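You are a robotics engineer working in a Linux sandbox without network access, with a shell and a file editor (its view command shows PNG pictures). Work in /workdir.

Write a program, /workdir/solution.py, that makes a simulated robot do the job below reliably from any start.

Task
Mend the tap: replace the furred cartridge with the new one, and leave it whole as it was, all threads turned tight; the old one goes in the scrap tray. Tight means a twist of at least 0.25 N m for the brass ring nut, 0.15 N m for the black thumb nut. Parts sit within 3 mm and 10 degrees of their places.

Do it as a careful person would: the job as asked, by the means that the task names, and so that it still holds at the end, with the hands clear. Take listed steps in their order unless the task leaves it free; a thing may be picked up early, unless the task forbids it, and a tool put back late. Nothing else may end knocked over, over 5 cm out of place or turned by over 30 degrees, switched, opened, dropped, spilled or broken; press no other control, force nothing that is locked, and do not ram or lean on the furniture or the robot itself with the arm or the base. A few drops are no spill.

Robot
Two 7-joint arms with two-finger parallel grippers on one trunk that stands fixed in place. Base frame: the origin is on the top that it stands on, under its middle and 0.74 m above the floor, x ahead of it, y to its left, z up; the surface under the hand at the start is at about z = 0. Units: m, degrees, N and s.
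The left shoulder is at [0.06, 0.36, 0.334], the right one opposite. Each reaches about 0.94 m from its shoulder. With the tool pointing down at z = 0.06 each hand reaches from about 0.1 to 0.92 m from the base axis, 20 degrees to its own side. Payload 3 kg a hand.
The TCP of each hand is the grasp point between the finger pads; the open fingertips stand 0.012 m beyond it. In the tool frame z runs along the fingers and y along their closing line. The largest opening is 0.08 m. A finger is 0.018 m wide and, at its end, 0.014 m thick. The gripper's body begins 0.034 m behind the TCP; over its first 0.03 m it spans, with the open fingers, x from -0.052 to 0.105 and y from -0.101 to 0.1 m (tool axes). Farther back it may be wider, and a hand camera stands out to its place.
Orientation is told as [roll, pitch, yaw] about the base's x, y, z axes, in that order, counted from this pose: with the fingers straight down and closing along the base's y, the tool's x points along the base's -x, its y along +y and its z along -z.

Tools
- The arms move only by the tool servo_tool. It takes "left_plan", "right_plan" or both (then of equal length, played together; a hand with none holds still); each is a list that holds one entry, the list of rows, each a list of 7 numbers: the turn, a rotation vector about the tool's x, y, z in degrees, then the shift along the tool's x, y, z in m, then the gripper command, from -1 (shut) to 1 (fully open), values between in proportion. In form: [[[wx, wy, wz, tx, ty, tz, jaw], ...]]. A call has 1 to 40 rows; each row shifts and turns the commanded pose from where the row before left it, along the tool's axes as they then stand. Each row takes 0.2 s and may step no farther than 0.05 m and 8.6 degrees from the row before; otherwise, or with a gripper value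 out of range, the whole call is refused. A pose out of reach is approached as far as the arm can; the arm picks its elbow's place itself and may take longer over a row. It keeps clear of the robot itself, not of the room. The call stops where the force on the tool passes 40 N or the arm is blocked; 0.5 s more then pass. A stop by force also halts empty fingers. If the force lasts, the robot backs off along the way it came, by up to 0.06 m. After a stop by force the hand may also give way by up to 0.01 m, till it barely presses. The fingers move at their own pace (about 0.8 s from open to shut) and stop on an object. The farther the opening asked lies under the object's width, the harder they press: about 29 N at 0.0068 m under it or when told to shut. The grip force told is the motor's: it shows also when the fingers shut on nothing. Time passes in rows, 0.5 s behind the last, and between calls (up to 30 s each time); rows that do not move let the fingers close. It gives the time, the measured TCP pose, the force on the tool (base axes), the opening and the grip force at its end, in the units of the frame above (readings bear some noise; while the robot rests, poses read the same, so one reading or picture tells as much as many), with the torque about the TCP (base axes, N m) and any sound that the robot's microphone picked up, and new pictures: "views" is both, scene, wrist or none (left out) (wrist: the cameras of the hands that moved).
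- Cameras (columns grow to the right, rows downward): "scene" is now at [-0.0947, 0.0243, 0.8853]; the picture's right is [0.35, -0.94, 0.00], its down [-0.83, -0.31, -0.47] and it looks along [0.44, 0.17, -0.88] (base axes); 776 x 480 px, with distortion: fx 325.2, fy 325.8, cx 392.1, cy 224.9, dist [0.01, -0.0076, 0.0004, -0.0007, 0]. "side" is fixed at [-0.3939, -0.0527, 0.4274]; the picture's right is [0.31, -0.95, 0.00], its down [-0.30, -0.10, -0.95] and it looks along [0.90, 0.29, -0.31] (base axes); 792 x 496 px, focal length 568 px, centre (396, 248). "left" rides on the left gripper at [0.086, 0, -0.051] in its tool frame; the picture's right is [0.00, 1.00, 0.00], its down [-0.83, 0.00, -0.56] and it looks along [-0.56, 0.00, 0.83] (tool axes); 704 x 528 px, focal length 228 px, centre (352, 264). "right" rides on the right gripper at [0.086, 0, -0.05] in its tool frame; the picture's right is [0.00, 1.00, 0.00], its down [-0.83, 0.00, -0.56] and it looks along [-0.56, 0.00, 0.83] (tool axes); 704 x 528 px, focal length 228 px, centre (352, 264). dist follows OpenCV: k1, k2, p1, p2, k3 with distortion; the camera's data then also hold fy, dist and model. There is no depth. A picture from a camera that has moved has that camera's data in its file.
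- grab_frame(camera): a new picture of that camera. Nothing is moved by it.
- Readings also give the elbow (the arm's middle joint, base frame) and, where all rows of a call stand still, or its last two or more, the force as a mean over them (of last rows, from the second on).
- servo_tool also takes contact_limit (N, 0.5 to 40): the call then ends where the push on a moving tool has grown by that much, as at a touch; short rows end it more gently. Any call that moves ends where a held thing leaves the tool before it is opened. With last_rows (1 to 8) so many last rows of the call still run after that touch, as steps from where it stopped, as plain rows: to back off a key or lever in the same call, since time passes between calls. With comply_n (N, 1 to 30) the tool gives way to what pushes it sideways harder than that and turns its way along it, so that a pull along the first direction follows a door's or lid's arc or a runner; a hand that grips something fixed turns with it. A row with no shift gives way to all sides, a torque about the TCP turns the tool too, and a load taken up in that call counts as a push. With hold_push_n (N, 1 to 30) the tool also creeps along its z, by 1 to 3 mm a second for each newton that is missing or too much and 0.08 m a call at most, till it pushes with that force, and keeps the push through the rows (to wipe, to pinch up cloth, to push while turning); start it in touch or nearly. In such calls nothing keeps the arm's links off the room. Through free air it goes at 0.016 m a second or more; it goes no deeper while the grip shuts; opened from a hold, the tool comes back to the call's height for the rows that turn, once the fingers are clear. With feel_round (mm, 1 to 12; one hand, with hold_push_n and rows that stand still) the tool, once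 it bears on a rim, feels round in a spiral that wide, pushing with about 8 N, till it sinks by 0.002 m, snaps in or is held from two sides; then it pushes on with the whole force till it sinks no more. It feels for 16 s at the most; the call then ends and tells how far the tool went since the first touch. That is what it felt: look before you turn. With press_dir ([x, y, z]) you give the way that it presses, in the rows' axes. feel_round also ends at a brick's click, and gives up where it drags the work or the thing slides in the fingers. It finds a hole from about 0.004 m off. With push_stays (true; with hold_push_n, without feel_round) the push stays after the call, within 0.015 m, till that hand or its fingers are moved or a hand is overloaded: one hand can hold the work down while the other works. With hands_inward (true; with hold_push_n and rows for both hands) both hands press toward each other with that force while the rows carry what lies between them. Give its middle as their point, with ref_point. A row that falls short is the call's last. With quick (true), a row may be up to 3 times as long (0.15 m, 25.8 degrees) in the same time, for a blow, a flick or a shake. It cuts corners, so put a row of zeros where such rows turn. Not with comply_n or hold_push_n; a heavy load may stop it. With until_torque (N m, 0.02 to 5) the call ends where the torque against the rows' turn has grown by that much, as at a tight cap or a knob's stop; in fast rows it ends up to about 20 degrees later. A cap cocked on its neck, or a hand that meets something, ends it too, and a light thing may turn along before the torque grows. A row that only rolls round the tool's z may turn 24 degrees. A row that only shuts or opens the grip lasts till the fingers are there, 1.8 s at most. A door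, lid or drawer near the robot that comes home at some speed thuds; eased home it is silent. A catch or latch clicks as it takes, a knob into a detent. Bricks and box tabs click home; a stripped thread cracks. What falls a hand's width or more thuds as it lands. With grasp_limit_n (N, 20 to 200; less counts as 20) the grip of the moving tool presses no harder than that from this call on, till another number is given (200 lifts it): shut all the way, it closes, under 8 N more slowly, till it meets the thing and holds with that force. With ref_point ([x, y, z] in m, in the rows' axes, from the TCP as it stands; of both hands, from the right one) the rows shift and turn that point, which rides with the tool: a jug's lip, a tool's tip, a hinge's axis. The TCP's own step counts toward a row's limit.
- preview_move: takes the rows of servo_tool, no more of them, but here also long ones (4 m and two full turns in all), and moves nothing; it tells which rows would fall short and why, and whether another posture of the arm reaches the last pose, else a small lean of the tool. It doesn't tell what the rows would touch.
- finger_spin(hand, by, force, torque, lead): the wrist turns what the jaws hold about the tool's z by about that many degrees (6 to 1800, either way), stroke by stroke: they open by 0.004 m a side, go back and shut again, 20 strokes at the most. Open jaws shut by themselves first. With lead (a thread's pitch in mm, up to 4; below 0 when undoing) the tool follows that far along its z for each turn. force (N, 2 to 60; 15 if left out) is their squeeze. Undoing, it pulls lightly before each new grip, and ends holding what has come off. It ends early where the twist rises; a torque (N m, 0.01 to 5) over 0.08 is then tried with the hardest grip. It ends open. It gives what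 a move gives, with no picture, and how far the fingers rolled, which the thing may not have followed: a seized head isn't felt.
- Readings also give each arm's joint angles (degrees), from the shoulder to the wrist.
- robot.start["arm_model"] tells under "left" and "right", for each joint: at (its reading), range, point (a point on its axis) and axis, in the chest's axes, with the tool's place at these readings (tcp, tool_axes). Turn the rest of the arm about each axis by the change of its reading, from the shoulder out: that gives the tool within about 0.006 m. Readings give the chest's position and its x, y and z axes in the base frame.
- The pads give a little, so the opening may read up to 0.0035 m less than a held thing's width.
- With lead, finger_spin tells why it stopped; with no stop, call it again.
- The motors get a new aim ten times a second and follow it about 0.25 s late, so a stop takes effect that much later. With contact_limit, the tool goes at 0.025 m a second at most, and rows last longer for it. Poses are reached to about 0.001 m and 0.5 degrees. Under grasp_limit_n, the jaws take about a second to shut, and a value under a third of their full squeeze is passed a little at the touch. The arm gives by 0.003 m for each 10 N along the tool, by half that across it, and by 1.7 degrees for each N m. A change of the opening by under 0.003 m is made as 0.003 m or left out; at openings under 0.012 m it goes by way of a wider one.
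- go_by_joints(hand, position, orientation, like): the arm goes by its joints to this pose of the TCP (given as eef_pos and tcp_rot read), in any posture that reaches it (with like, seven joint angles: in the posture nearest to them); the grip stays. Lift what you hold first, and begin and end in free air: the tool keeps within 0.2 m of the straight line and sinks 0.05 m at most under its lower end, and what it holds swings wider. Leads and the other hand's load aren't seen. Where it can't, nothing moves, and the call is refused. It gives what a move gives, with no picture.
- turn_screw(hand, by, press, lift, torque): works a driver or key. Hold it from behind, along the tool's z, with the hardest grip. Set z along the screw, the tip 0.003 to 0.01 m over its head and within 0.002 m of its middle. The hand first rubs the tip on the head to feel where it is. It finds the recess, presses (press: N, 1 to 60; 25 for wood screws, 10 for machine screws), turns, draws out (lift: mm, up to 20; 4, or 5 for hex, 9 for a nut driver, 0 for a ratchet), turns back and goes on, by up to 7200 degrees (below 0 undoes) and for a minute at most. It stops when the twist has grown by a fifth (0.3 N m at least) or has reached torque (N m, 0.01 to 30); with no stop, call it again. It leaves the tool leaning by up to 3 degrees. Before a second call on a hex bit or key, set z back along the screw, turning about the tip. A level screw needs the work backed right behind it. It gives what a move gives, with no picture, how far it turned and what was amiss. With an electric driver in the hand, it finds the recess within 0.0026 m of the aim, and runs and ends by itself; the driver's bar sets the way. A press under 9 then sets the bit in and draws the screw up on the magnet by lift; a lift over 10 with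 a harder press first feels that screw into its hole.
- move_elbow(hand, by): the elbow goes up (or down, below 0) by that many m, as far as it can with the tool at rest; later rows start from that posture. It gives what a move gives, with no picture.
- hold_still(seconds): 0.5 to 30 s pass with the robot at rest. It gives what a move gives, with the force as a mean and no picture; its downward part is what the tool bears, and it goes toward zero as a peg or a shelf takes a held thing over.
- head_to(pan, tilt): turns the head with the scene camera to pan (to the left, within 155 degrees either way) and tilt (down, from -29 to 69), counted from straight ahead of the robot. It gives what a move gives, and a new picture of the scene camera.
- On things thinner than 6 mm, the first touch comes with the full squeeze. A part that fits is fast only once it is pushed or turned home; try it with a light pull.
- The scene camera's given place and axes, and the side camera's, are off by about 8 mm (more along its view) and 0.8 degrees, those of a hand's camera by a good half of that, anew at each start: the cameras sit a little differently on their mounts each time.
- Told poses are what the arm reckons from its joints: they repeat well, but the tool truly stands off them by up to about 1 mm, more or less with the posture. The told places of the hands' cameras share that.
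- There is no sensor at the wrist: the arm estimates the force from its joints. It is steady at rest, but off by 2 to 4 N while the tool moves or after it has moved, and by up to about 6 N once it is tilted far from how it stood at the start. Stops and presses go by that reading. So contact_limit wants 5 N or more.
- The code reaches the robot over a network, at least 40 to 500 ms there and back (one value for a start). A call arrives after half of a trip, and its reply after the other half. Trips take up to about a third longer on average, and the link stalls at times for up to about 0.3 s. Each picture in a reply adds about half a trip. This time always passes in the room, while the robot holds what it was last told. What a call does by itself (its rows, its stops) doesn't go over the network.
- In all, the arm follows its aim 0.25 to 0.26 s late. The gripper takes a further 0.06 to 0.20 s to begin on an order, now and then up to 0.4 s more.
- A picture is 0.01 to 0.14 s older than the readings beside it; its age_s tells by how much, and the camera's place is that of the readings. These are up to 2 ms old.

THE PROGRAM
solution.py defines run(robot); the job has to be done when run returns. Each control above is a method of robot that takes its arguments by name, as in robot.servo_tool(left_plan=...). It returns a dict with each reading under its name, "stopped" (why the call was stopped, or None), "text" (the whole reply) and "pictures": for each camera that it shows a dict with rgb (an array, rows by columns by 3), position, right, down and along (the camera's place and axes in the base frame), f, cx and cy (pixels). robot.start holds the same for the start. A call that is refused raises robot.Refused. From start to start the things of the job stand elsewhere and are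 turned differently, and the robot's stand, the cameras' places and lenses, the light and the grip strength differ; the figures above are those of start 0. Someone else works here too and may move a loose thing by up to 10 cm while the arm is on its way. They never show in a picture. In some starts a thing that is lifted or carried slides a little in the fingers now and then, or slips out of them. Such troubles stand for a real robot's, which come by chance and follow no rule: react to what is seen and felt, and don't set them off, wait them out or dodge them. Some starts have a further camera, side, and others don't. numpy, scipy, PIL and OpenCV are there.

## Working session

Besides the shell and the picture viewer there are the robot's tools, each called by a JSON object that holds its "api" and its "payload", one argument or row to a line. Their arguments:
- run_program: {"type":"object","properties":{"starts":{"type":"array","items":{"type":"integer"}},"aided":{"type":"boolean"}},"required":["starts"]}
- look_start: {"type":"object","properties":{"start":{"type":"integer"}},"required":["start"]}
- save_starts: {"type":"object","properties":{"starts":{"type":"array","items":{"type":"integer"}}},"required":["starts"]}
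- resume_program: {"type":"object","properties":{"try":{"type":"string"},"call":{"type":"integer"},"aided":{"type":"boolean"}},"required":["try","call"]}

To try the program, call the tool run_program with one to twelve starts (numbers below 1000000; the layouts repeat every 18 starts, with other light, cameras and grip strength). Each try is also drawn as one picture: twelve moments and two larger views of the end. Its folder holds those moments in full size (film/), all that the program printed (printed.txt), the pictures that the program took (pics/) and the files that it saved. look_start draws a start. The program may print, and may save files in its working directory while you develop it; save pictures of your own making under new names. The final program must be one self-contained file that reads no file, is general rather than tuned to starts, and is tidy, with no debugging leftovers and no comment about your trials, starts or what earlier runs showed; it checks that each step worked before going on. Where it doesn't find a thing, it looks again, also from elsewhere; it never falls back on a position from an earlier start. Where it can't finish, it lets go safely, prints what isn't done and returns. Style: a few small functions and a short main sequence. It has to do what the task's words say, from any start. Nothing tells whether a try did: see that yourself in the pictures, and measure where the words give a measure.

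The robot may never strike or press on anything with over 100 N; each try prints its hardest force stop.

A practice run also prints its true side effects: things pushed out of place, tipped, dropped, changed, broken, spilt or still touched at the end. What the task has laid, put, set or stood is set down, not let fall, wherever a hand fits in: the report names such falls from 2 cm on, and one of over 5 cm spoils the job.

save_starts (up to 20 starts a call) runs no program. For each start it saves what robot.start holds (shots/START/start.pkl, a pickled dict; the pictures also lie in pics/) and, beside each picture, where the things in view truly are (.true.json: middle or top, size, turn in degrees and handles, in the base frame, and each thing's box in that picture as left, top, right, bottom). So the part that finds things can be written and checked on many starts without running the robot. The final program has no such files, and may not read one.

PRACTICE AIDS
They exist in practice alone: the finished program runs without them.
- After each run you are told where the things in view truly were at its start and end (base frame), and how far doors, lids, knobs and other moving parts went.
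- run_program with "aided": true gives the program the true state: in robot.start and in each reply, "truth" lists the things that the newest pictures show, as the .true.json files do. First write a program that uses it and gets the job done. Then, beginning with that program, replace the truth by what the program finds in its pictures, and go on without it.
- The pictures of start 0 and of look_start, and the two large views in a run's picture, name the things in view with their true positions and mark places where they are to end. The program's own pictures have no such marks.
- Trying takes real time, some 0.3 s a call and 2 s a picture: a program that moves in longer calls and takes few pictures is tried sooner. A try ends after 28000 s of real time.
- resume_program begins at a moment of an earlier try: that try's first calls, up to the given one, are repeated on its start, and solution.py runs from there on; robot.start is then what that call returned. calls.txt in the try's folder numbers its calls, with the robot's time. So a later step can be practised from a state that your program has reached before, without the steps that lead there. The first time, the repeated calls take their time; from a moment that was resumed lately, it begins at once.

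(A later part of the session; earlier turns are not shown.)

```bash
cd /workdir && awk '$1>=440 && $1<=620' runs/017_start12/log.txt | grep -v "look v" | cut -c1-200 | sed 's/ F \[[^]]*\]//; s/stopped (right hand): //' | awk '!/rows/ || /stop|block|force/ || prev~/joints|hand_over/ {print} {prev=$0}' | head -70
```

```text
  443      . l spin (375.3 247.5 131.6 y-93 t0) gap 48.6 q [0, -12, 23, 168, 12, 23, 99]  it has come off its thread and is still held ['fingers rolled: -240.0']
  445    put
  449     . l joints (518.9 191.1 108.2 y162 t0) gap 48.4 q [18, 14, 2, 140, -1, 27, 3] like [20, 14, 0, 140, 0, 27, 2]  
  454     . l creep (520.4 191.2 19.2 y162 t0) gap 48.4 q [19, 28, 1, 137, -2, 15, 3]  stopped in row 19 (left hand): the force on the tool changed by as much as was asked; the  
  457     = confirm brass ring nut@(519.9 191.0 0.1 y-135 t0)  share 0.69 TRUE [0.52, 0.191, 0.009] z[0.0, 0.017] y1.0 t0 cpu 0.2
  461  . l joints (451.3 512.7 619.3 y-159 t0) gap 70.2 q [-21, -19, 0, 96, 0, 103, 0] like [-21, -19, 0, 96, 0, 103, 0]  
  461  calibrate
  464   . r joints (375.1 247.5 339.8 y162 t0) gap 80.1 q [62, 24, 1, 84, -1, 72, 81] like [63, 24, 0, 84, 0, 72, 80]  
  468   . r joints (375.1 247.2 340.1 y-72 t0) gap 80.1 q [61, 24, 2, 84, -1, 72, -44] like [63, 24, 0, 84, 0, 72, -45]  
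  472   . r joints (374.9 247.5 340.1 y52 t0) gap 80.1 q [60, 24, 4, 84, -2, 72, -169] like [63, 24, 0, 84, 0, 72, -170]  
  474   . r joints (375.0 247.5 209.6 y52 t0) gap 80.1 q [65, 31, -3, 93, 2, 56, -171] like [63, 31, 0, 93, 0, 56, -170]  
  478   . r joints (375.0 247.3 209.6 y-73 t0) gap 80.1 q [62, 31, 1, 94, -1, 56, -44] like [63, 31, 0, 93, 0, 56, -45]  
  483   . r joints (374.5 247.7 210.0 y163 t0) gap 80.1 q [63, 31, 0, 94, 0, 56, 80] like [63, 31, 0, 93, 0, 56, 80]  
  483  = calibrate (3.0 -8.1 -7.0 y0 t1) None share 0.69  cpu 3.7
  483  relay black thumb nut@(460.5 340.8 17.0 y-135 t180)
  483   take black thumb nut@(460.5 340.8 17.0 y-135 t180)
  483    any_grip black thumb nut@(460.5 340.8 17.0 y-135 t180) None
  483    = any_grip black thumb nut@(460.5 340.8 17.0 y-135 t180) [left (460.5 340.8 14.0 y171 t180) 0.024] share 0.69 TRUE [0.46, 0.341, 0.009] z[0.0, 0.017] y4.0 t0 cpu 1.4
  490    . r joints (354.4 -60.8 620.7 y-135 t0) gap 80.1 q [48, -19, -2, 96, -1, 103, 1] like [45, -19, 0, 96, 0, 103, 0]  
  492    . l rows (451.4 512.9 620.2 y-159 t0) gap 46.3 q [-21, -19, 0, 96, 0, 103, 0]   
  494    . l joints (559.4 441.2 340.1 y-174 t0) gap 46.3 q [-14, -7, 5, 126, 0, 62, -3] like [-9, -7, 0, 126, 0, 62, -3]  
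  496    . l joints (460.5 340.2 103.9 y172 t0) gap 46.3 q [1, 4, 1, 156, 0, 20, -6] like [3, 4, 0, 156, 0, 20, -6]  
  501    . l creep (460.0 340.8 14.0 y171 t0) gap 46.3 q [3, 22, 0, 152, -1, 6, -5]   
  502  !!! flip failed the jaws did not get what they were to take
  502  recover
  508  . l joints (558.4 443.4 341.5 y-174 t0) gap 22.1 q [-4, -8, -6, 126, -1, 62, -2] like [-10, -7, 0, 126, 0, 62, -3]  
  510  . l joints (451.1 514.0 620.4 y-159 t0) gap 22.1 q [-20, -19, -1, 96, 0, 103, 0] like [-21, -19, 0, 96, 0, 103, 0]  
  510  relay mixer lever@(610.4 312.1 21.2 y-126 t180)
  510   take mixer lever@(610.4 312.1 21.2 y-126 t180)
  510    any_grip mixer lever@(610.4 312.1 21.2 y-126 t180) None
  510    = any_grip mixer lever@(610.4 312.1 21.2 y-126 t180) [left (581.2 271.5 14.1 y-126 t180) 0.0146] share 0.69 TRUE [0.592, 0.287, 0.011] z[0.0, 0.021] y-126.0 t0 cpu 0.3
  514    . l joints (580.9 271.3 103.6 y-126 t0) gap 36.9 q [9, 19, 0, 132, 0, 29, 64] like [10, 19, 0, 132, 0, 29, 64]  
  518    . l creep (580.9 271.3 14.4 y-126 t0) gap 36.9 q [10, 32, 0, 129, 0, 19, 64]   
  522   meeting
  522   = meeting (-2.8 3.8 9.2 y-0 t0) [(300.0 -157.1 200.0 y17 t90) (0.0 0.0 14.0 y-0 t180)] share 0.69  cpu 0.2
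  522   hand_over (300.0 -157.1 200.0 y17 t90) (0.0 0.0 14.0 y-0 t180)
  524    . l rows (580.7 271.5 149.8 y-126 t0) gap 15.6 q [10, 13, 0, 132, 0, 36, 64]   
  528    . l joints (300.1 -157.4 199.7 y-94 t90) gap 15.6 q [53, 16, 1, 143, 142, 72, 12] like [55, 16, 0, 143, 143, 73, 13]  
  530    . r rows (354.2 -60.7 620.4 y-135 t0) gap 60.1 q [48, -19, -2, 96, -1, 103, 1]   
  532    . r joints (410.5 -158.0 351.9 y-160 t43) gap 60.1 q [18, -5, -1, 122, 25, 98, 1] like [10, -2, -1, 129, 31, 97, 2] the arm was blocked; the commande
  532  !!! flip failed the right hand was stopped (the arm was blocked; the commanded pose is now the measured one)
  532  recover
  534   . r rows (410.6 -156.7 354.2 y-160 t43) gap 80.1 q [18, -5, -1, 122, 25, 99, 1]  stopped in row 2 (right hand): the arm was blocked; the commanded pose is now the measured 
  539   . r joints (354.2 -61.1 621.0 y-134 t0) gap 80.1 q [46, -19, 0, 96, 0, 103, 0] like [45, -19, 0, 96, 0, 103, 0]  
  539   put
  545    . l joints (530.5 311.6 250.4 y-180 t0) gap 15.6 q [8, -6, -3, 139, 0, 47, 6] like [6, -6, 0, 139, 0, 47, 6]  
  548    . l rows (529.8 311.0 102.7 y-180 t0) gap 15.6 q [8, 13, -2, 143, 1, 25, 5]   
  553    . l creep (530.3 311.0 13.9 y180 t0) gap 15.6 q [6, 27, 0, 140, 0, 13, 6]  stopped in row 19 (left hand): the force on the tool changed by as much as was asked; the  
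  556    = confirm mixer lever@(576.9 311.2 21.1 y180 t180)  share 0.54 TRUE [0.549, 0.311, 0.011] z[0.0, 0.021] y180.0 t0 cpu 0.2
  556   inspect mixer lever@(576.9 311.2 21.1 y180 t180) [577, 311, 21]
  560    . l joints (577.2 311.3 151.4 y-106 t0) gap 37.7 q [9, 12, -4, 133, 2, 35, 79] like [5, 12, 0, 134, 0, 35, 80]  
  564    . l joints (576.8 310.9 151.0 y130 t0) gap 37.7 q [4, 12, 2, 134, -1, 35, -44] like [5, 12, 0, 134, 0, 35, -45]  
  568    . l joints (576.8 311.8 151.1 y5 t0) gap 37.7 q [3, 12, 2, 134, -1, 35, -169] like [5, 12, 0, 134, 0, 35, -170]  
  568    = recognise mixer lever (580.2 310.8 0.1 y-180 t0) share 0.71 TRUE [0.549, 0.311, 0.011] z[0.0, 0.021] y180.0 t0 cpu 13.0
  586  . l joints (450.7 513.1 619.8 y-159 t0) gap 37.7 q [-21, -19, 0, 96, 0, 103, 0] like [-21, -19, 0, 96, 0, 103, 0]  
  586  relay chrome cover@(368.9 71.5 28.0 y-135 t180)
  586   take chrome cover@(368.9 71.5 28.0 y-135 t180)
  586    any_grip chrome cover@(368.9 71.5 28.0 y-135 t180) None
  586    = any_grip chrome cover@(368.9 71.5 28.0 y-135 t180) [left (368.9 71.5 15.0 y171 t180) 0.055] share 0.71 TRUE [0.369, 0.071, 0.014] z[0.0, 0.028] y-163.0 t0 cpu 1.3
  591    . l joints (564.8 263.3 344.0 y-174 t0) gap 76.7 q [8, -6, 3, 124, 0, 62, 17] like [11, -6, 0, 124, 0, 62, 17]  
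  593    . l joints (368.9 71.2 104.9 y172 t0) gap 76.7 q [41, 6, 2, 152, -1, 21, 36] like [43, 6, 0, 152, 0, 22, 34]  
  597    . l creep (369.1 71.8 14.5 y171 t0) gap 76.7 q [42, 24, 1, 149, -3, 8, 37]   
  606   meeting
  606   = meeting (-2.8 3.8 9.2 y-0 t0) [(300.0 -163.0 200.0 y0 t90) (0.0 0.0 26.5 y144 t180)] share 0.71  cpu 0.7
  606   hand_over (300.0 -163.0 200.0 y0 t90) (0.0 0.0 26.5 y144 t180)
  611    . l joints (299.7 -162.7 199.7 y0 t90) gap 55.9 q [53, 17, 2, 142, 143, 73, 48] like [55, 17, 0, 142, 143, 73, 49]  
  612    . r rows (354.3 -61.3 620.3 y-134 t0) gap 77.0 q [46, -19, 0, 96, 0, 103, 0]   
  614    . r joints (393.6 -169.0 372.3 y-142 t43) gap 77.0 q [16, -10, 0, 125, 26, 100, -19] like [9, -8, 0, 131, 31, 99, -22] the force on the tool passed 
  614  !!! flip failed the right hand was stopped (the force on the tool passed its limit at 92 N (the readings are from after the stop); the commanded pose is now the measured o
  614  recover
```

View /workdir/runs/017_start12/film.png

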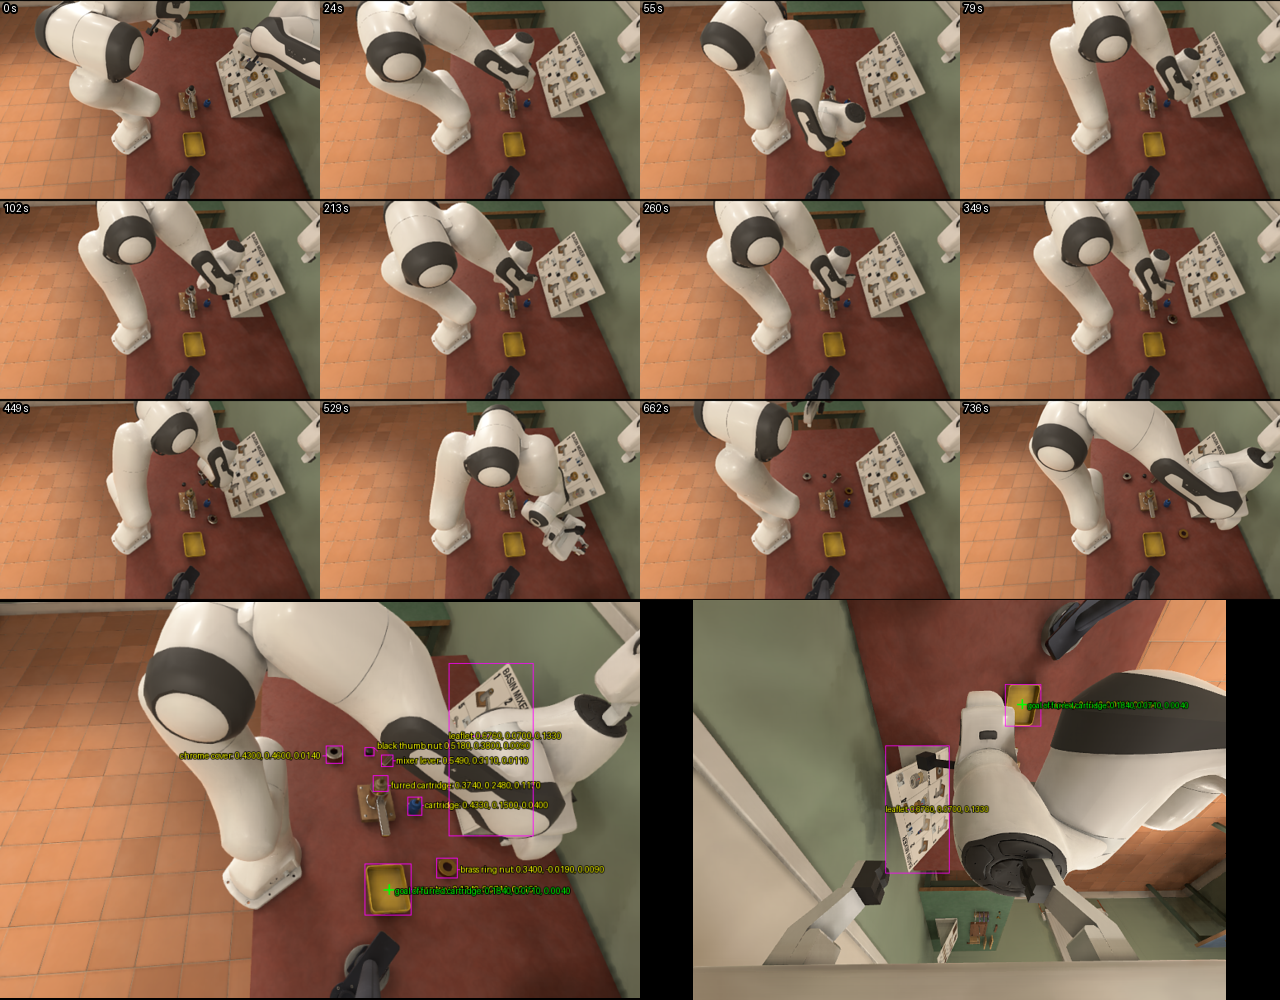

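```bash
cd /workdir && ls && wc -l src/*.py dev/*.py && cat build.sh && grep -v '^ *[0-9]* *\. \|look v' runs/017_start3/log.txt | tail -60
```

```text
build.sh
dev
old
pics
runs
shots
solution.py
src
start0
   129 src/a_geometry.py
   177 src/b_things.py
   219 src/c_sight.py
   231 src/d_arm.py
   155 src/e_find.py
   308 src/f_job.py
   177 dev/collect.py
    25 dev/e1.py
    57 dev/e10.py
    42 dev/e11.py
    15 dev/e2.py
    47 dev/e3.py
    37 dev/e4.py
    36 dev/e5.py
    33 dev/e6.py
     7 dev/e7.py
    43 dev/e8.py
    15 dev/e9.py
    26 dev/fake.py
    31 dev/flip.py
    93 dev/geo.py
    67 dev/hook.py
    17 dev/hough.py
    33 dev/hough2.py
    75 dev/lib.py
    16 dev/m1.py
    13 dev/m2.py
    12 dev/ov.py
    13 dev/plan.py
    13 dev/show.py
     5 dev/sub.py
    46 dev/v.py
  2213 total
#!/bin/bash
# build.sh [dev files...] : solution.py = sources (+ development hooks)
cd /workdir && cat src/[a-f]_*.py "$@" > solution.py && python3 -c "import ast;ast.parse(open('solution.py').read())" && wc -l solution.py
  517  relay mixer lever@(226.9 81.3 21.2 y-0 t180)
  517   take mixer lever@(226.9 81.3 21.2 y-0 t180)
  517    any_grip mixer lever@(226.9 81.3 21.2 y-0 t180) None
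  517    = any_grip mixer lever@(226.9 81.3 21.2 y-0 t180) [right (276.9 81.1 14.1 y180 t180) 0.0146] share 0.64 TRUE [0.258, 0.08, 0.011] z[0.0, 0.021] y0.0 t0 cpu 0.2
  531   meeting
  531   = meeting (3.8 -0.3 -0.1 y0 t0) [(450.0 -142.9 250.0 y-180 t90) (0.0 0.0 14.0 y180 t180)] share 0.64  cpu 1.1
  531   hand_over (450.0 -142.9 250.0 y-180 t90) (0.0 0.0 14.0 y180 t180)
  560   put
  574  inspect mixer lever@(229.1 -9.6 0.6 y-126 t0) [229, -10, 0]
  587   = recognise mixer lever (230.6 -7.1 21.1 y-125 t180) share 0.52 TRUE [0.212, -0.033, 0.011] z[0.0, 0.021] y-126.0 t180 cpu 11.7
  587  !!! flipped mixer lever seen (230.6 -7.1 21.1 y-125 t180) TRUE [0.212, -0.033, 0.011] z[0.0, 0.021] y-126.0 t180
  587  take_off mixer lever@(230.6 -7.1 21.1 y-125 t180)
  587   relay mixer lever@(230.6 -7.1 21.1 y-125 t180)
  587    take mixer lever@(230.6 -7.1 21.1 y-125 t180)
  587     any_grip mixer lever@(230.6 -7.1 21.1 y-125 t180) None
  587     = any_grip mixer lever@(230.6 -7.1 21.1 y-125 t180) [right (201.8 -48.0 14.0 y55 t180) 0.0146] share 0.52 TRUE [0.212, -0.033, 0.011] z[0.0, 0.021] y-126.0 t180 cpu 0.3
  602     = confirm mixer lever@(230.4 -7.8 21.1 y-126 t180)  share 0.63 TRUE [0.212, -0.033, 0.011] z[0.0, 0.021] y-126.0 t180 cpu 0.3
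  612    meeting
  612    = meeting (3.8 -0.3 -0.1 y0 t0) [(450.0 -142.9 250.0 y-180 t90) (0.0 0.0 14.0 y180 t180)] share 0.63  cpu 1.2
  612    hand_over (450.0 -142.9 250.0 y-180 t90) (0.0 0.0 14.0 y180 t180)
  642    put
  655     = confirm mixer lever@(230.2 -7.6 0.1 y-126 t0)  share 0.71 TRUE [0.212, -0.034, 0.011] z[0.0, 0.021] y-126.0 t0 cpu 0.3
  655  !!! righted mixer lever@(230.2 -7.6 0.1 y-126 t0) TRUE [0.212, -0.034, 0.011] z[0.0, 0.021] y-126.0 t0
  655  relay chrome cover@(498.8 -190.7 28.0 y-45 t180)
  655   take chrome cover@(498.8 -190.7 28.0 y-45 t180)
  655    any_grip chrome cover@(498.8 -190.7 28.0 y-45 t180) None
  655    = any_grip chrome cover@(498.8 -190.7 28.0 y-45 t180) [right (498.8 -190.7 15.0 y-171 t180) 0.055] share 0.71 TRUE [0.498, -0.19, 0.014] z[0.0, 0.028] y-72.0 t0 cpu 1.2
  674   meeting
  674   = meeting (3.8 -0.3 -0.1 y0 t0) [(400.0 13.0 250.0 y-180 t90) (0.0 -0.0 26.5 y36 t180)] share 0.71  cpu 1.5
  674   hand_over (400.0 13.0 250.0 y-180 t90) (0.0 -0.0 26.5 y36 t180)
  701   put
  723  inspect chrome cover@(468.3 -219.7 1.1 y18 t0) [468, -220, 0]
  734   = recognise chrome cover (470.1 -217.4 27.9 y-45 t180) share 0.64 TRUE [0.469, -0.218, 0.014] z[0.0, 0.028] y45.0 t180 cpu 11.3
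  734  !!! flipped chrome cover seen (470.1 -217.4 27.9 y-45 t180) TRUE [0.469, -0.218, 0.014] z[0.0, 0.028] y45.0 t180
  734  take_off chrome cover@(470.1 -217.4 27.9 y-45 t180)
  734   relay chrome cover@(470.1 -217.4 27.9 y-45 t180)
  734    take chrome cover@(470.1 -217.4 27.9 y-45 t180)
  734     any_grip chrome cover@(470.1 -217.4 27.9 y-45 t180) None
  734     = any_grip chrome cover@(470.1 -217.4 27.9 y-45 t180) [right (470.1 -217.4 14.9 y-9 t180) 0.055] share 0.64 TRUE [0.469, -0.218, 0.014] z[0.0, 0.028] y45.0 t180 cpu 1.3
  749     = confirm chrome cover@(470.5 -217.7 27.9 y-45 t180)  share 0.73 TRUE [0.469, -0.218, 0.014] z[0.0, 0.028] y45.0 t180 cpu 0.3
  759  !!! Trying again: the jaws did not get what they were to take.
  759  recover
  762  take_off chrome cover@(470.5 -217.7 27.9 y-45 t180)
  762   relay chrome cover@(470.5 -217.7 27.9 y-45 t180)
  762    take chrome cover@(470.5 -217.7 27.9 y-45 t180)
  762     any_grip chrome cover@(470.5 -217.7 27.9 y-45 t180) None
  762     = any_grip chrome cover@(470.5 -217.7 27.9 y-45 t180) [right (470.5 -217.7 14.9 y-9 t180) 0.055] share 0.73 TRUE [0.469, -0.218, 0.014] z[0.0, 0.028] y45.0 t180 cpu 1.2
  765     = confirm chrome cover  share 0.02 TRUE [0.469, -0.218, 0.014] z[0.0, 0.028] y45.0 t180 cpu 0.3
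  765     inspect chrome cover [470, -218, 28]
  774      = recognise chrome cover None share 0.30 TRUE [0.469, -0.218, 0.014] z[0.0, 0.028] y45.0 t180 cpu 4.3
  774     search chrome cover [470, -218, 28]
  789      inspect chrome cover [581, -121, 28]
  806       = recognise chrome cover (619.8 -142.5 27.7 y45 t90) share 0.56 TRUE [0.469, -0.218, 0.014] z[0.0, 0.028] y45.0 t180 cpu 5.0
  806  !!! Trying again: the chrome cover is not where it was.
  806  recover
  814  take_off chrome cover@(619.8 -142.5 27.7 y45 t90)
  814   relay chrome cover@(619.8 -142.5 27.7 y45 t90)
  814    take chrome cover@(619.8 -142.5 27.7 y45 t90)
  814     any_grip chrome cover@(619.8 -142.5 27.7 y45 t90) None
  814  !!! GAVE UP no hand can get at the chrome cover
```

```bash
cd /workdir && cat src/a_geometry.py src/b_things.py
```

```text
"""Mend the tap: strip it, swap the cartridge and build it up again."""
from contextlib import suppress
from itertools import product

import cv2
import numpy as np
from numpy.linalg import inv, norm
from scipy.spatial import ConvexHull
from scipy.spatial.distance import cdist
from scipy.spatial.transform import Rotation

DOWN = np.diag([-1.0, 1.0, -1.0, 1.0])
TILTS = (0, 15, -15, 30, -30, 45, -45)
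YAWS = np.arange(0, 360, 18)


class Retry(Exception):
    """A step went wrong in a way that another go may mend."""


class GiveUp(Exception):
    """The job can't be finished."""


# ---------------------------------------------------------------- geometry

def twist(shift, turn=(0, 0, 0)):
    result = np.eye(4)
    result[:3, :3] = cv2.Rodrigues(np.asarray(turn, float))[0]
    result[:3, 3] = shift
    return result


def pose(at=(0, 0, 0), yaw=0.0, pitch=0.0, roll=0.0):
    result = twist(at)
    result[:3, :3] = Rotation.from_euler("xyz", [roll, pitch, yaw], degrees=True).as_matrix()
    return result


def turn_of(transform):
    return cv2.Rodrigues(transform[:3, :3])[0].ravel()


def apply(transform, points):
    return points @ transform[:3, :3].T + transform[:3, 3]


def raised(transform, by):
    return twist((0, 0, by)) @ transform


def heading(vector):
    return np.degrees(np.arctan2(vector[1], vector[0]))


def tilt(transform):
    return np.degrees(np.arccos(transform[2, 2].clip(-1, 1)))


def apart(a, b):
    return norm(a[:3, 3] - b[:3, 3])


def turned(a, b):
    return np.degrees(norm(turn_of(inv(a) @ b)))


def between(start, goal, share):
    step = inv(start) @ goal
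    return start @ twist(step[:3, 3] * share, turn_of(step) * share)


def bottom(transform, points):
    return apply(transform, points)[:, 2].min()


def grid(middle, radius, step):
    """Points on the table within a circle."""
    ticks = np.arange(-int(radius / step), int(radius / step) + 1) * step
    points = np.stack(np.meshgrid(ticks, ticks, [0.0]), -1).reshape(-1, 3)
    return points[norm(points, axis=1) <= radius] + [middle[0], middle[1], 0]


def box_distance(points, low, high):
    """How near the points come to a box."""
    return norm(np.maximum(np.maximum(low - points, points - high), 0), axis=1).min(initial=1.0)


class Solid:
    """A convex piece of a thing, with sample points on its edges and faces."""

    def __init__(self, corners_mm, colour=""):
        self.corners, self.colour = np.array(corners_mm, float) / 1000, colour
        hull = ConvexHull(self.corners)
        normals = hull.equations[:, :3]
        spacing = max(0.002, np.ptp(self.corners, axis=0).max() / 50)
        edges, skin = [], []
        for face, (triangle, neighbours) in enumerate(zip(hull.simplices, hull.neighbors)):
            for opposite, other in enumerate(neighbours):
                if other > face and normals[face] @ normals[other] < 0.9999:
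                    a, b = self.corners[np.delete(triangle, opposite)]
                    count = max(1, round(norm(b - a) / spacing))
                    along = (b - a) / count * np.sign(np.cross(normals[face], normals[other]) @ (b - a))
                    edges += [[a + (b - a) * (k + 0.5) / count, along, normals[face], normals[other]]
                              for k in range(count)]
            a, b, c = self.corners[triangle]
            count = int(max(norm(b - a), norm(c - a)) / spacing / 2) + 1
            skin += [a + ((b - a) * i + (c - a) * j) / count for i in range(count + 1) for j in range(count + 1 - i)]
        self.planes = np.unique(hull.equations.round(7), axis=0)
        self.edges, self.skin = np.array(edges), np.array(skin)

    def hides(self, eye, points):
        room = -(self.planes[:, :3] @ eye + self.planes[:, 3]) - 0.0003
        rate = (points - eye) @ self.planes[:, :3].T + 1e-12
        return np.where(rate < 0, room / rate, 0).max(1) < np.where(rate > 0, room / rate, 1).min(1).clip(max=1)


def lathe(profile, colour=""):
    angles = np.radians(np.arange(0, 360, 10))
    return Solid([(r * np.cos(a), r * np.sin(a), z) for r, z in profile for a in angles], colour)


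def hole(radius, z):
    """The rim of a hole, as a disc too thin to hide anything."""
    return lathe([(radius, z - 0.1), (radius, z + 0.1)])


def block(xs, ys, zs, colour=""):
    return Solid([(x, y, z) for x in xs for y in ys for z in zs], colour)


# ------------------------------------------------------------------ things

FINGERTIPS = np.array([(-0.009, 0, 0.012), (0.009, 0, 0.012)])
X, Y, Z = np.eye(3)


class Thing:
    """A rigid thing. Its origin is the middle of its foot; its first solid has its main colour.

    rests: the (pitch, spin) angles that it may lie at; yaws: the headings that look different.
    """

    def __init__(self, name, solids, rests=((0, 0),), yaws=range(0, 360, 15)):
        self.name, self.solids, self.pieces, self.pose = name, solids, [self], None
        self.edges = np.concatenate([solid.edges for solid in solids])
        self.colours = np.concatenate([[solid.colour] * len(solid.edges) for solid in solids])
        self.corners = np.concatenate([solid.corners for solid in solids])
        self.low, self.high = self.corners.min(0), self.corners.max(0)
        self.size = norm(self.high - self.low)
        skin = np.concatenate([solid.skin for solid in solids])
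        self.points = skin[np.unique(np.round(skin / max(0.005, self.size / 40)), axis=0, return_index=True)[1]]
        self.rests = [self.resting(pose(yaw=yaw, pitch=pitch) @ pose(yaw=spin))
                      for pitch, spin in rests for yaw in (range(0, 360, 15) if pitch % 180 else yaws)]

    def resting(self, where):
        """The pose raised or lowered so that the thing just touches the table."""
        return raised(where, -bottom(where, self.corners))

    def settled(self, where):
        """A measured pose, set level and on the table if it is nearly so."""
        if abs(where[2, 2]) > 0.99:
            where = pose(where[:3, 3], heading(where[:3, 0]), roll=180 * (where[2, 2] < 0))
        return self.resting(where) if bottom(where, self.corners) < 0.003 else where


class Part(Thing):
    """A part of the tap.

    handles: what the jaws may take, as (middle, closing line or None if round, width); the first is for mounting
    hold: height of the TCP over its foot for mounting; sides: tool headings for that, if it isn't round
    seat: height of its foot on the tap; bears: how far over that its thread or snap begins
    """

    def __init__(self, name, solids, rests, handles, hold, seat, bears=0.0, sides=(), pitch=0.0, torque=0.0, push=18):
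        super().__init__(name, solids, rests, range(0, 360, 15) if sides else [0])
        self.handles, self.hold, self.sides, self.width = handles, hold, sides, handles[0][2]
        self.seat, self.bears, self.pitch, self.torque, self.push = seat, bears, pitch, torque, push

    def square_grips(self):
        """The poses, in its own frame, of a tool that holds it for mounting."""
        return [pose((0, 0, self.hold), side) @ DOWN for side in self.sides or YAWS]

    def grips(self):
        """All tool poses that take it as it lies, each with the width between the pads."""
        for middle, line, width in self.handles:
            if line is None:
                level = abs(self.pose[2, 2]) > 0.96
                yaws = heading(self.pose[:3, 0]) + YAWS if level else heading(self.pose[:3, 2]) + np.array([0, 180])
            else:
                line = self.pose[:3, :3] @ line
                yaws = heading(line) + np.array([90, 270]) if abs(line[2]) < 0.5 else []
            for tool in (pose(apply(self.pose, np.array(middle)), yaw, pitch) @ DOWN for yaw in yaws for pitch in TILTS):
                tool = raised(tool, max(0, bottom(self.pose, self.corners) + 0.002 - bottom(tool, FINGERTIPS)))
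                if apply(inv(tool) @ self.pose, self.corners)[:, 2].min() > -0.032:
                    yield tool, width


def cartridge(name, body, stem):
    solids = [lathe([(17.5, 0), (17.5, 34.6)], body), lathe([(12, 34.6), (12, 46.5)], body),
              block((-2.5, 2.5), (-20.3, -16), (12, 28), "beige"),
              block((-4.5, 4.5), (-4.5, 4.5), (46.5, 66.8), stem), lathe([(2.9, 66.8), (2.9, 77), (1.8, 78.4)], stem)]
    handles = [((0, 0, 0.06), X, 0.009), ((0, 0, 0.06), Y, 0.009), ((0, 0, 0.02), None, 0.035)]
    return Part(name, solids, [(0, 0), (90, 0)], handles, hold=0.063, seat=0.078, sides=(90, 0, 180, 270))


def tap_parts():
    """The parts in the order that they come off, and the new cartridge."""
    disc = [(0, 0), (180, 0), (90, 0)]
    knob = Part("black thumb nut", [lathe([(12.3, 0), (12.3, 14), (8, 16), (2, 17)], "black")], disc,
                [((0, 0, 0.008), None, 0.024)], hold=0.0145, seat=0.150, bears=0.0033, pitch=0.001, torque=0.3)
    lever = Part("mixer lever", [lathe([(19, 0), (19, 17.8), (16, 21)], "chrome"),
                                 block((0, 79.2), (-7.3, 7.3), (9, 15.7), "chrome"),
                                 hole(3.4, 21), block((-4.8, 4.8), (-4.8, 4.8), (-0.1, 0.1))],
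                 [(0, 0), (180, 0), (90, 82), (90, -82)],
                 [((0, 0, 0.0105), Y, 0.038), ((0, 0, 0.0105), Z, 0.021), ((0.05, 0, 0.012), Y, 0.0146),
                  ((0.05, 0, 0.012), Z, 0.007)], hold=0.014, seat=0.129, sides=(180, 0), push=8)
    cover = Part("chrome cover", [lathe([(27.7, 0), (27.7, 23.8), (24, 27.8)], "chrome"), hole(12.8, 27.8), hole(25.5, 0)],
                 disc, [((0, 0, 0.013), None, 0.055)], hold=0.0265, seat=0.098, bears=0.0015)
    ring = Part("brass ring nut", [lathe([(24.2, 0), (24.2, 16.2)], "brass"), hole(12.8, 16.6), hole(20.5, 0)], disc,
                [((0, 0, 0.008), None, 0.048)], hold=0.019, seat=0.102, bears=0.005, pitch=0.0015, torque=0.45)
    return [knob, lever, cover, ring, cartridge("furred cartridge", "beige", ""), cartridge("new cartridge", "blue", "brass")]


def gripper(gap):
    """What of the gripper its camera sees, in the tool's frame."""
    outlines = [(0.7, 10.4), (15, 10.4), (0.7, -4.6), (15, -4.6)], [(9, -4.6), (20, -4.6), (12, -40), (28, -40)]
    return [Solid([(x, side * (500 * gap + y), z) for x in (-10, 10) for y, z in outline])
            for outline in outlines for side in (1, -1)] + [block((-26, 26), (-101, 101), (-100, -36))]


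def robot_bodies(shoulders):
    mast = Thing("mast", [block((-100, 85), (-45, 45), (0, 130)),
                          Solid([(x - 0.17 * z, y, z) for x in (-15, 45) for y in (-25, 25) for z in (100, 700)])])
    mast.pose = pose()
    bases = [Thing("base", [lathe([(85, 0), (65, 300)])]) for _ in shoulders]
    for base, shoulder in zip(bases, shoulders):
        base.pose = pose((*shoulder[:2], 0))
    return [mast] + bases


class Scene:
    """What stands where. A thing has no pose while it is held or lost."""

    def __init__(self, shoulders):
        screws = [Solid(hole(4, 18.8).corners * 1000 + (x, y, 0)) for x in (-48, 48) for y in (-38, 38)]
        self.tap = Thing("tap", [block((-60, 60), (-50, 50), (0, 18), "wood"), lathe([(27.7, 18), (27.7, 98)]),
                                 block((0, 140), (-12.7, 12.7), (50, 62.5), "chrome"),
                                 lathe([(19.5, 98), (19.5, 109)])] + screws)
        rim = [(x * (50 + 10 * np.cos(a)), y * (40 + 10 * np.sin(a)), z) for a in np.radians([0, 22, 45, 68, 90])
               for x in (1, -1) for y in (1, -1) for z in (0, 29)]
        self.tray = Thing("scrap tray", [Solid(rim, "yellow")], yaws=range(0, 180, 15))
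        self.tray.points = self.tray.points[(abs(self.tray.points[:, :2]) > (0.054, 0.044)).any(1)]
        self.leaflet = Thing("leaflet", [Solid([(x, y, z) for x in (-210, 210) for y, z in ((-96, 0), (38, 265), (96, 0))],
                                               "white")], yaws=range(0, 360, 10))
        self.parts = self.knob, self.lever, self.cover, self.ring, self.old, self.new = tap_parts()
        self.things = [self.tap, self.tray, self.leaflet] + self.parts + robot_bodies(shoulders)

    def seat(self, part):
        return raised(self.tap.pose, part.seat)

    def place_tap(self, where, parts):
        self.tap.pose = where
        for part in parts:
            part.pose = self.seat(part)

    def on_tap(self, where):
        return norm(where[:2, 3] - self.tap.pose[:2, 3]) < 0.015 and where[2, 3] > 0.06 and tilt(where) < 45

    def in_tray(self, part):
        return (abs(apply(inv(self.tray.pose) @ part.pose, part.corners)[:, :2]) < self.tray.high[:2]).all()

    def stack(self):
        return [part for part in self.parts if part.pose is not None and self.on_tap(part.pose)]

    def whole_tap(self, parts):
        """The tap with these parts on their seats, as one thing."""
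        whole = Thing("tap", self.tap.solids + [Solid((solid.corners + (0, 0, part.seat)) * 1000, solid.colour)
                                                for part in parts for solid in part.solids])
        whole.pieces = [self.tap] + parts
        return whole

    def obstacles(self, *without):
        return np.concatenate([apply(thing.pose, thing.points) for thing in self.things
                               if thing.pose is not None and thing not in without])

    def places(self, thing, middle, radius, step):
        """Where a thing may stand near a point: on the table and, if it is a part, on the tap's plate or stem."""
        places = grid(middle, radius, step)
        if thing in self.parts:
            plate = (abs(apply(inv(self.tap.pose), places)[:, :2]) < (0.06, 0.05)).all(1)
            places[plate, 2] = 0.018
            if norm(middle[:2] - self.tap.pose[:2, 3]) < radius + 0.02:
                return np.r_[places, self.tap.pose[:3, 3] + np.outer(np.arange(thing.seat, 0.165, step), Z)]
        return places

    def tidied(self, thing, where):
        """A measured pose as it is worked with: round parts all face one way, and parts on the tap count as level."""
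        where = thing.settled(where)
        if thing in self.parts and self.on_tap(where):
            x, y, z = apply(where, thing.hold * Z)
            centred = norm(self.tap.pose[:2, 3] - (x, y)) < 0.003
            where = pose((*(self.tap.pose[:2, 3] if centred else (x, y)), z - thing.hold), heading(where[:3, 0]))
        if thing in self.parts and not thing.sides and abs(where[2, 2]) > 0.99:
            return pose(where[:3, 3], heading(self.tap.pose[:3, 0]), roll=tilt(where))
        return where
```

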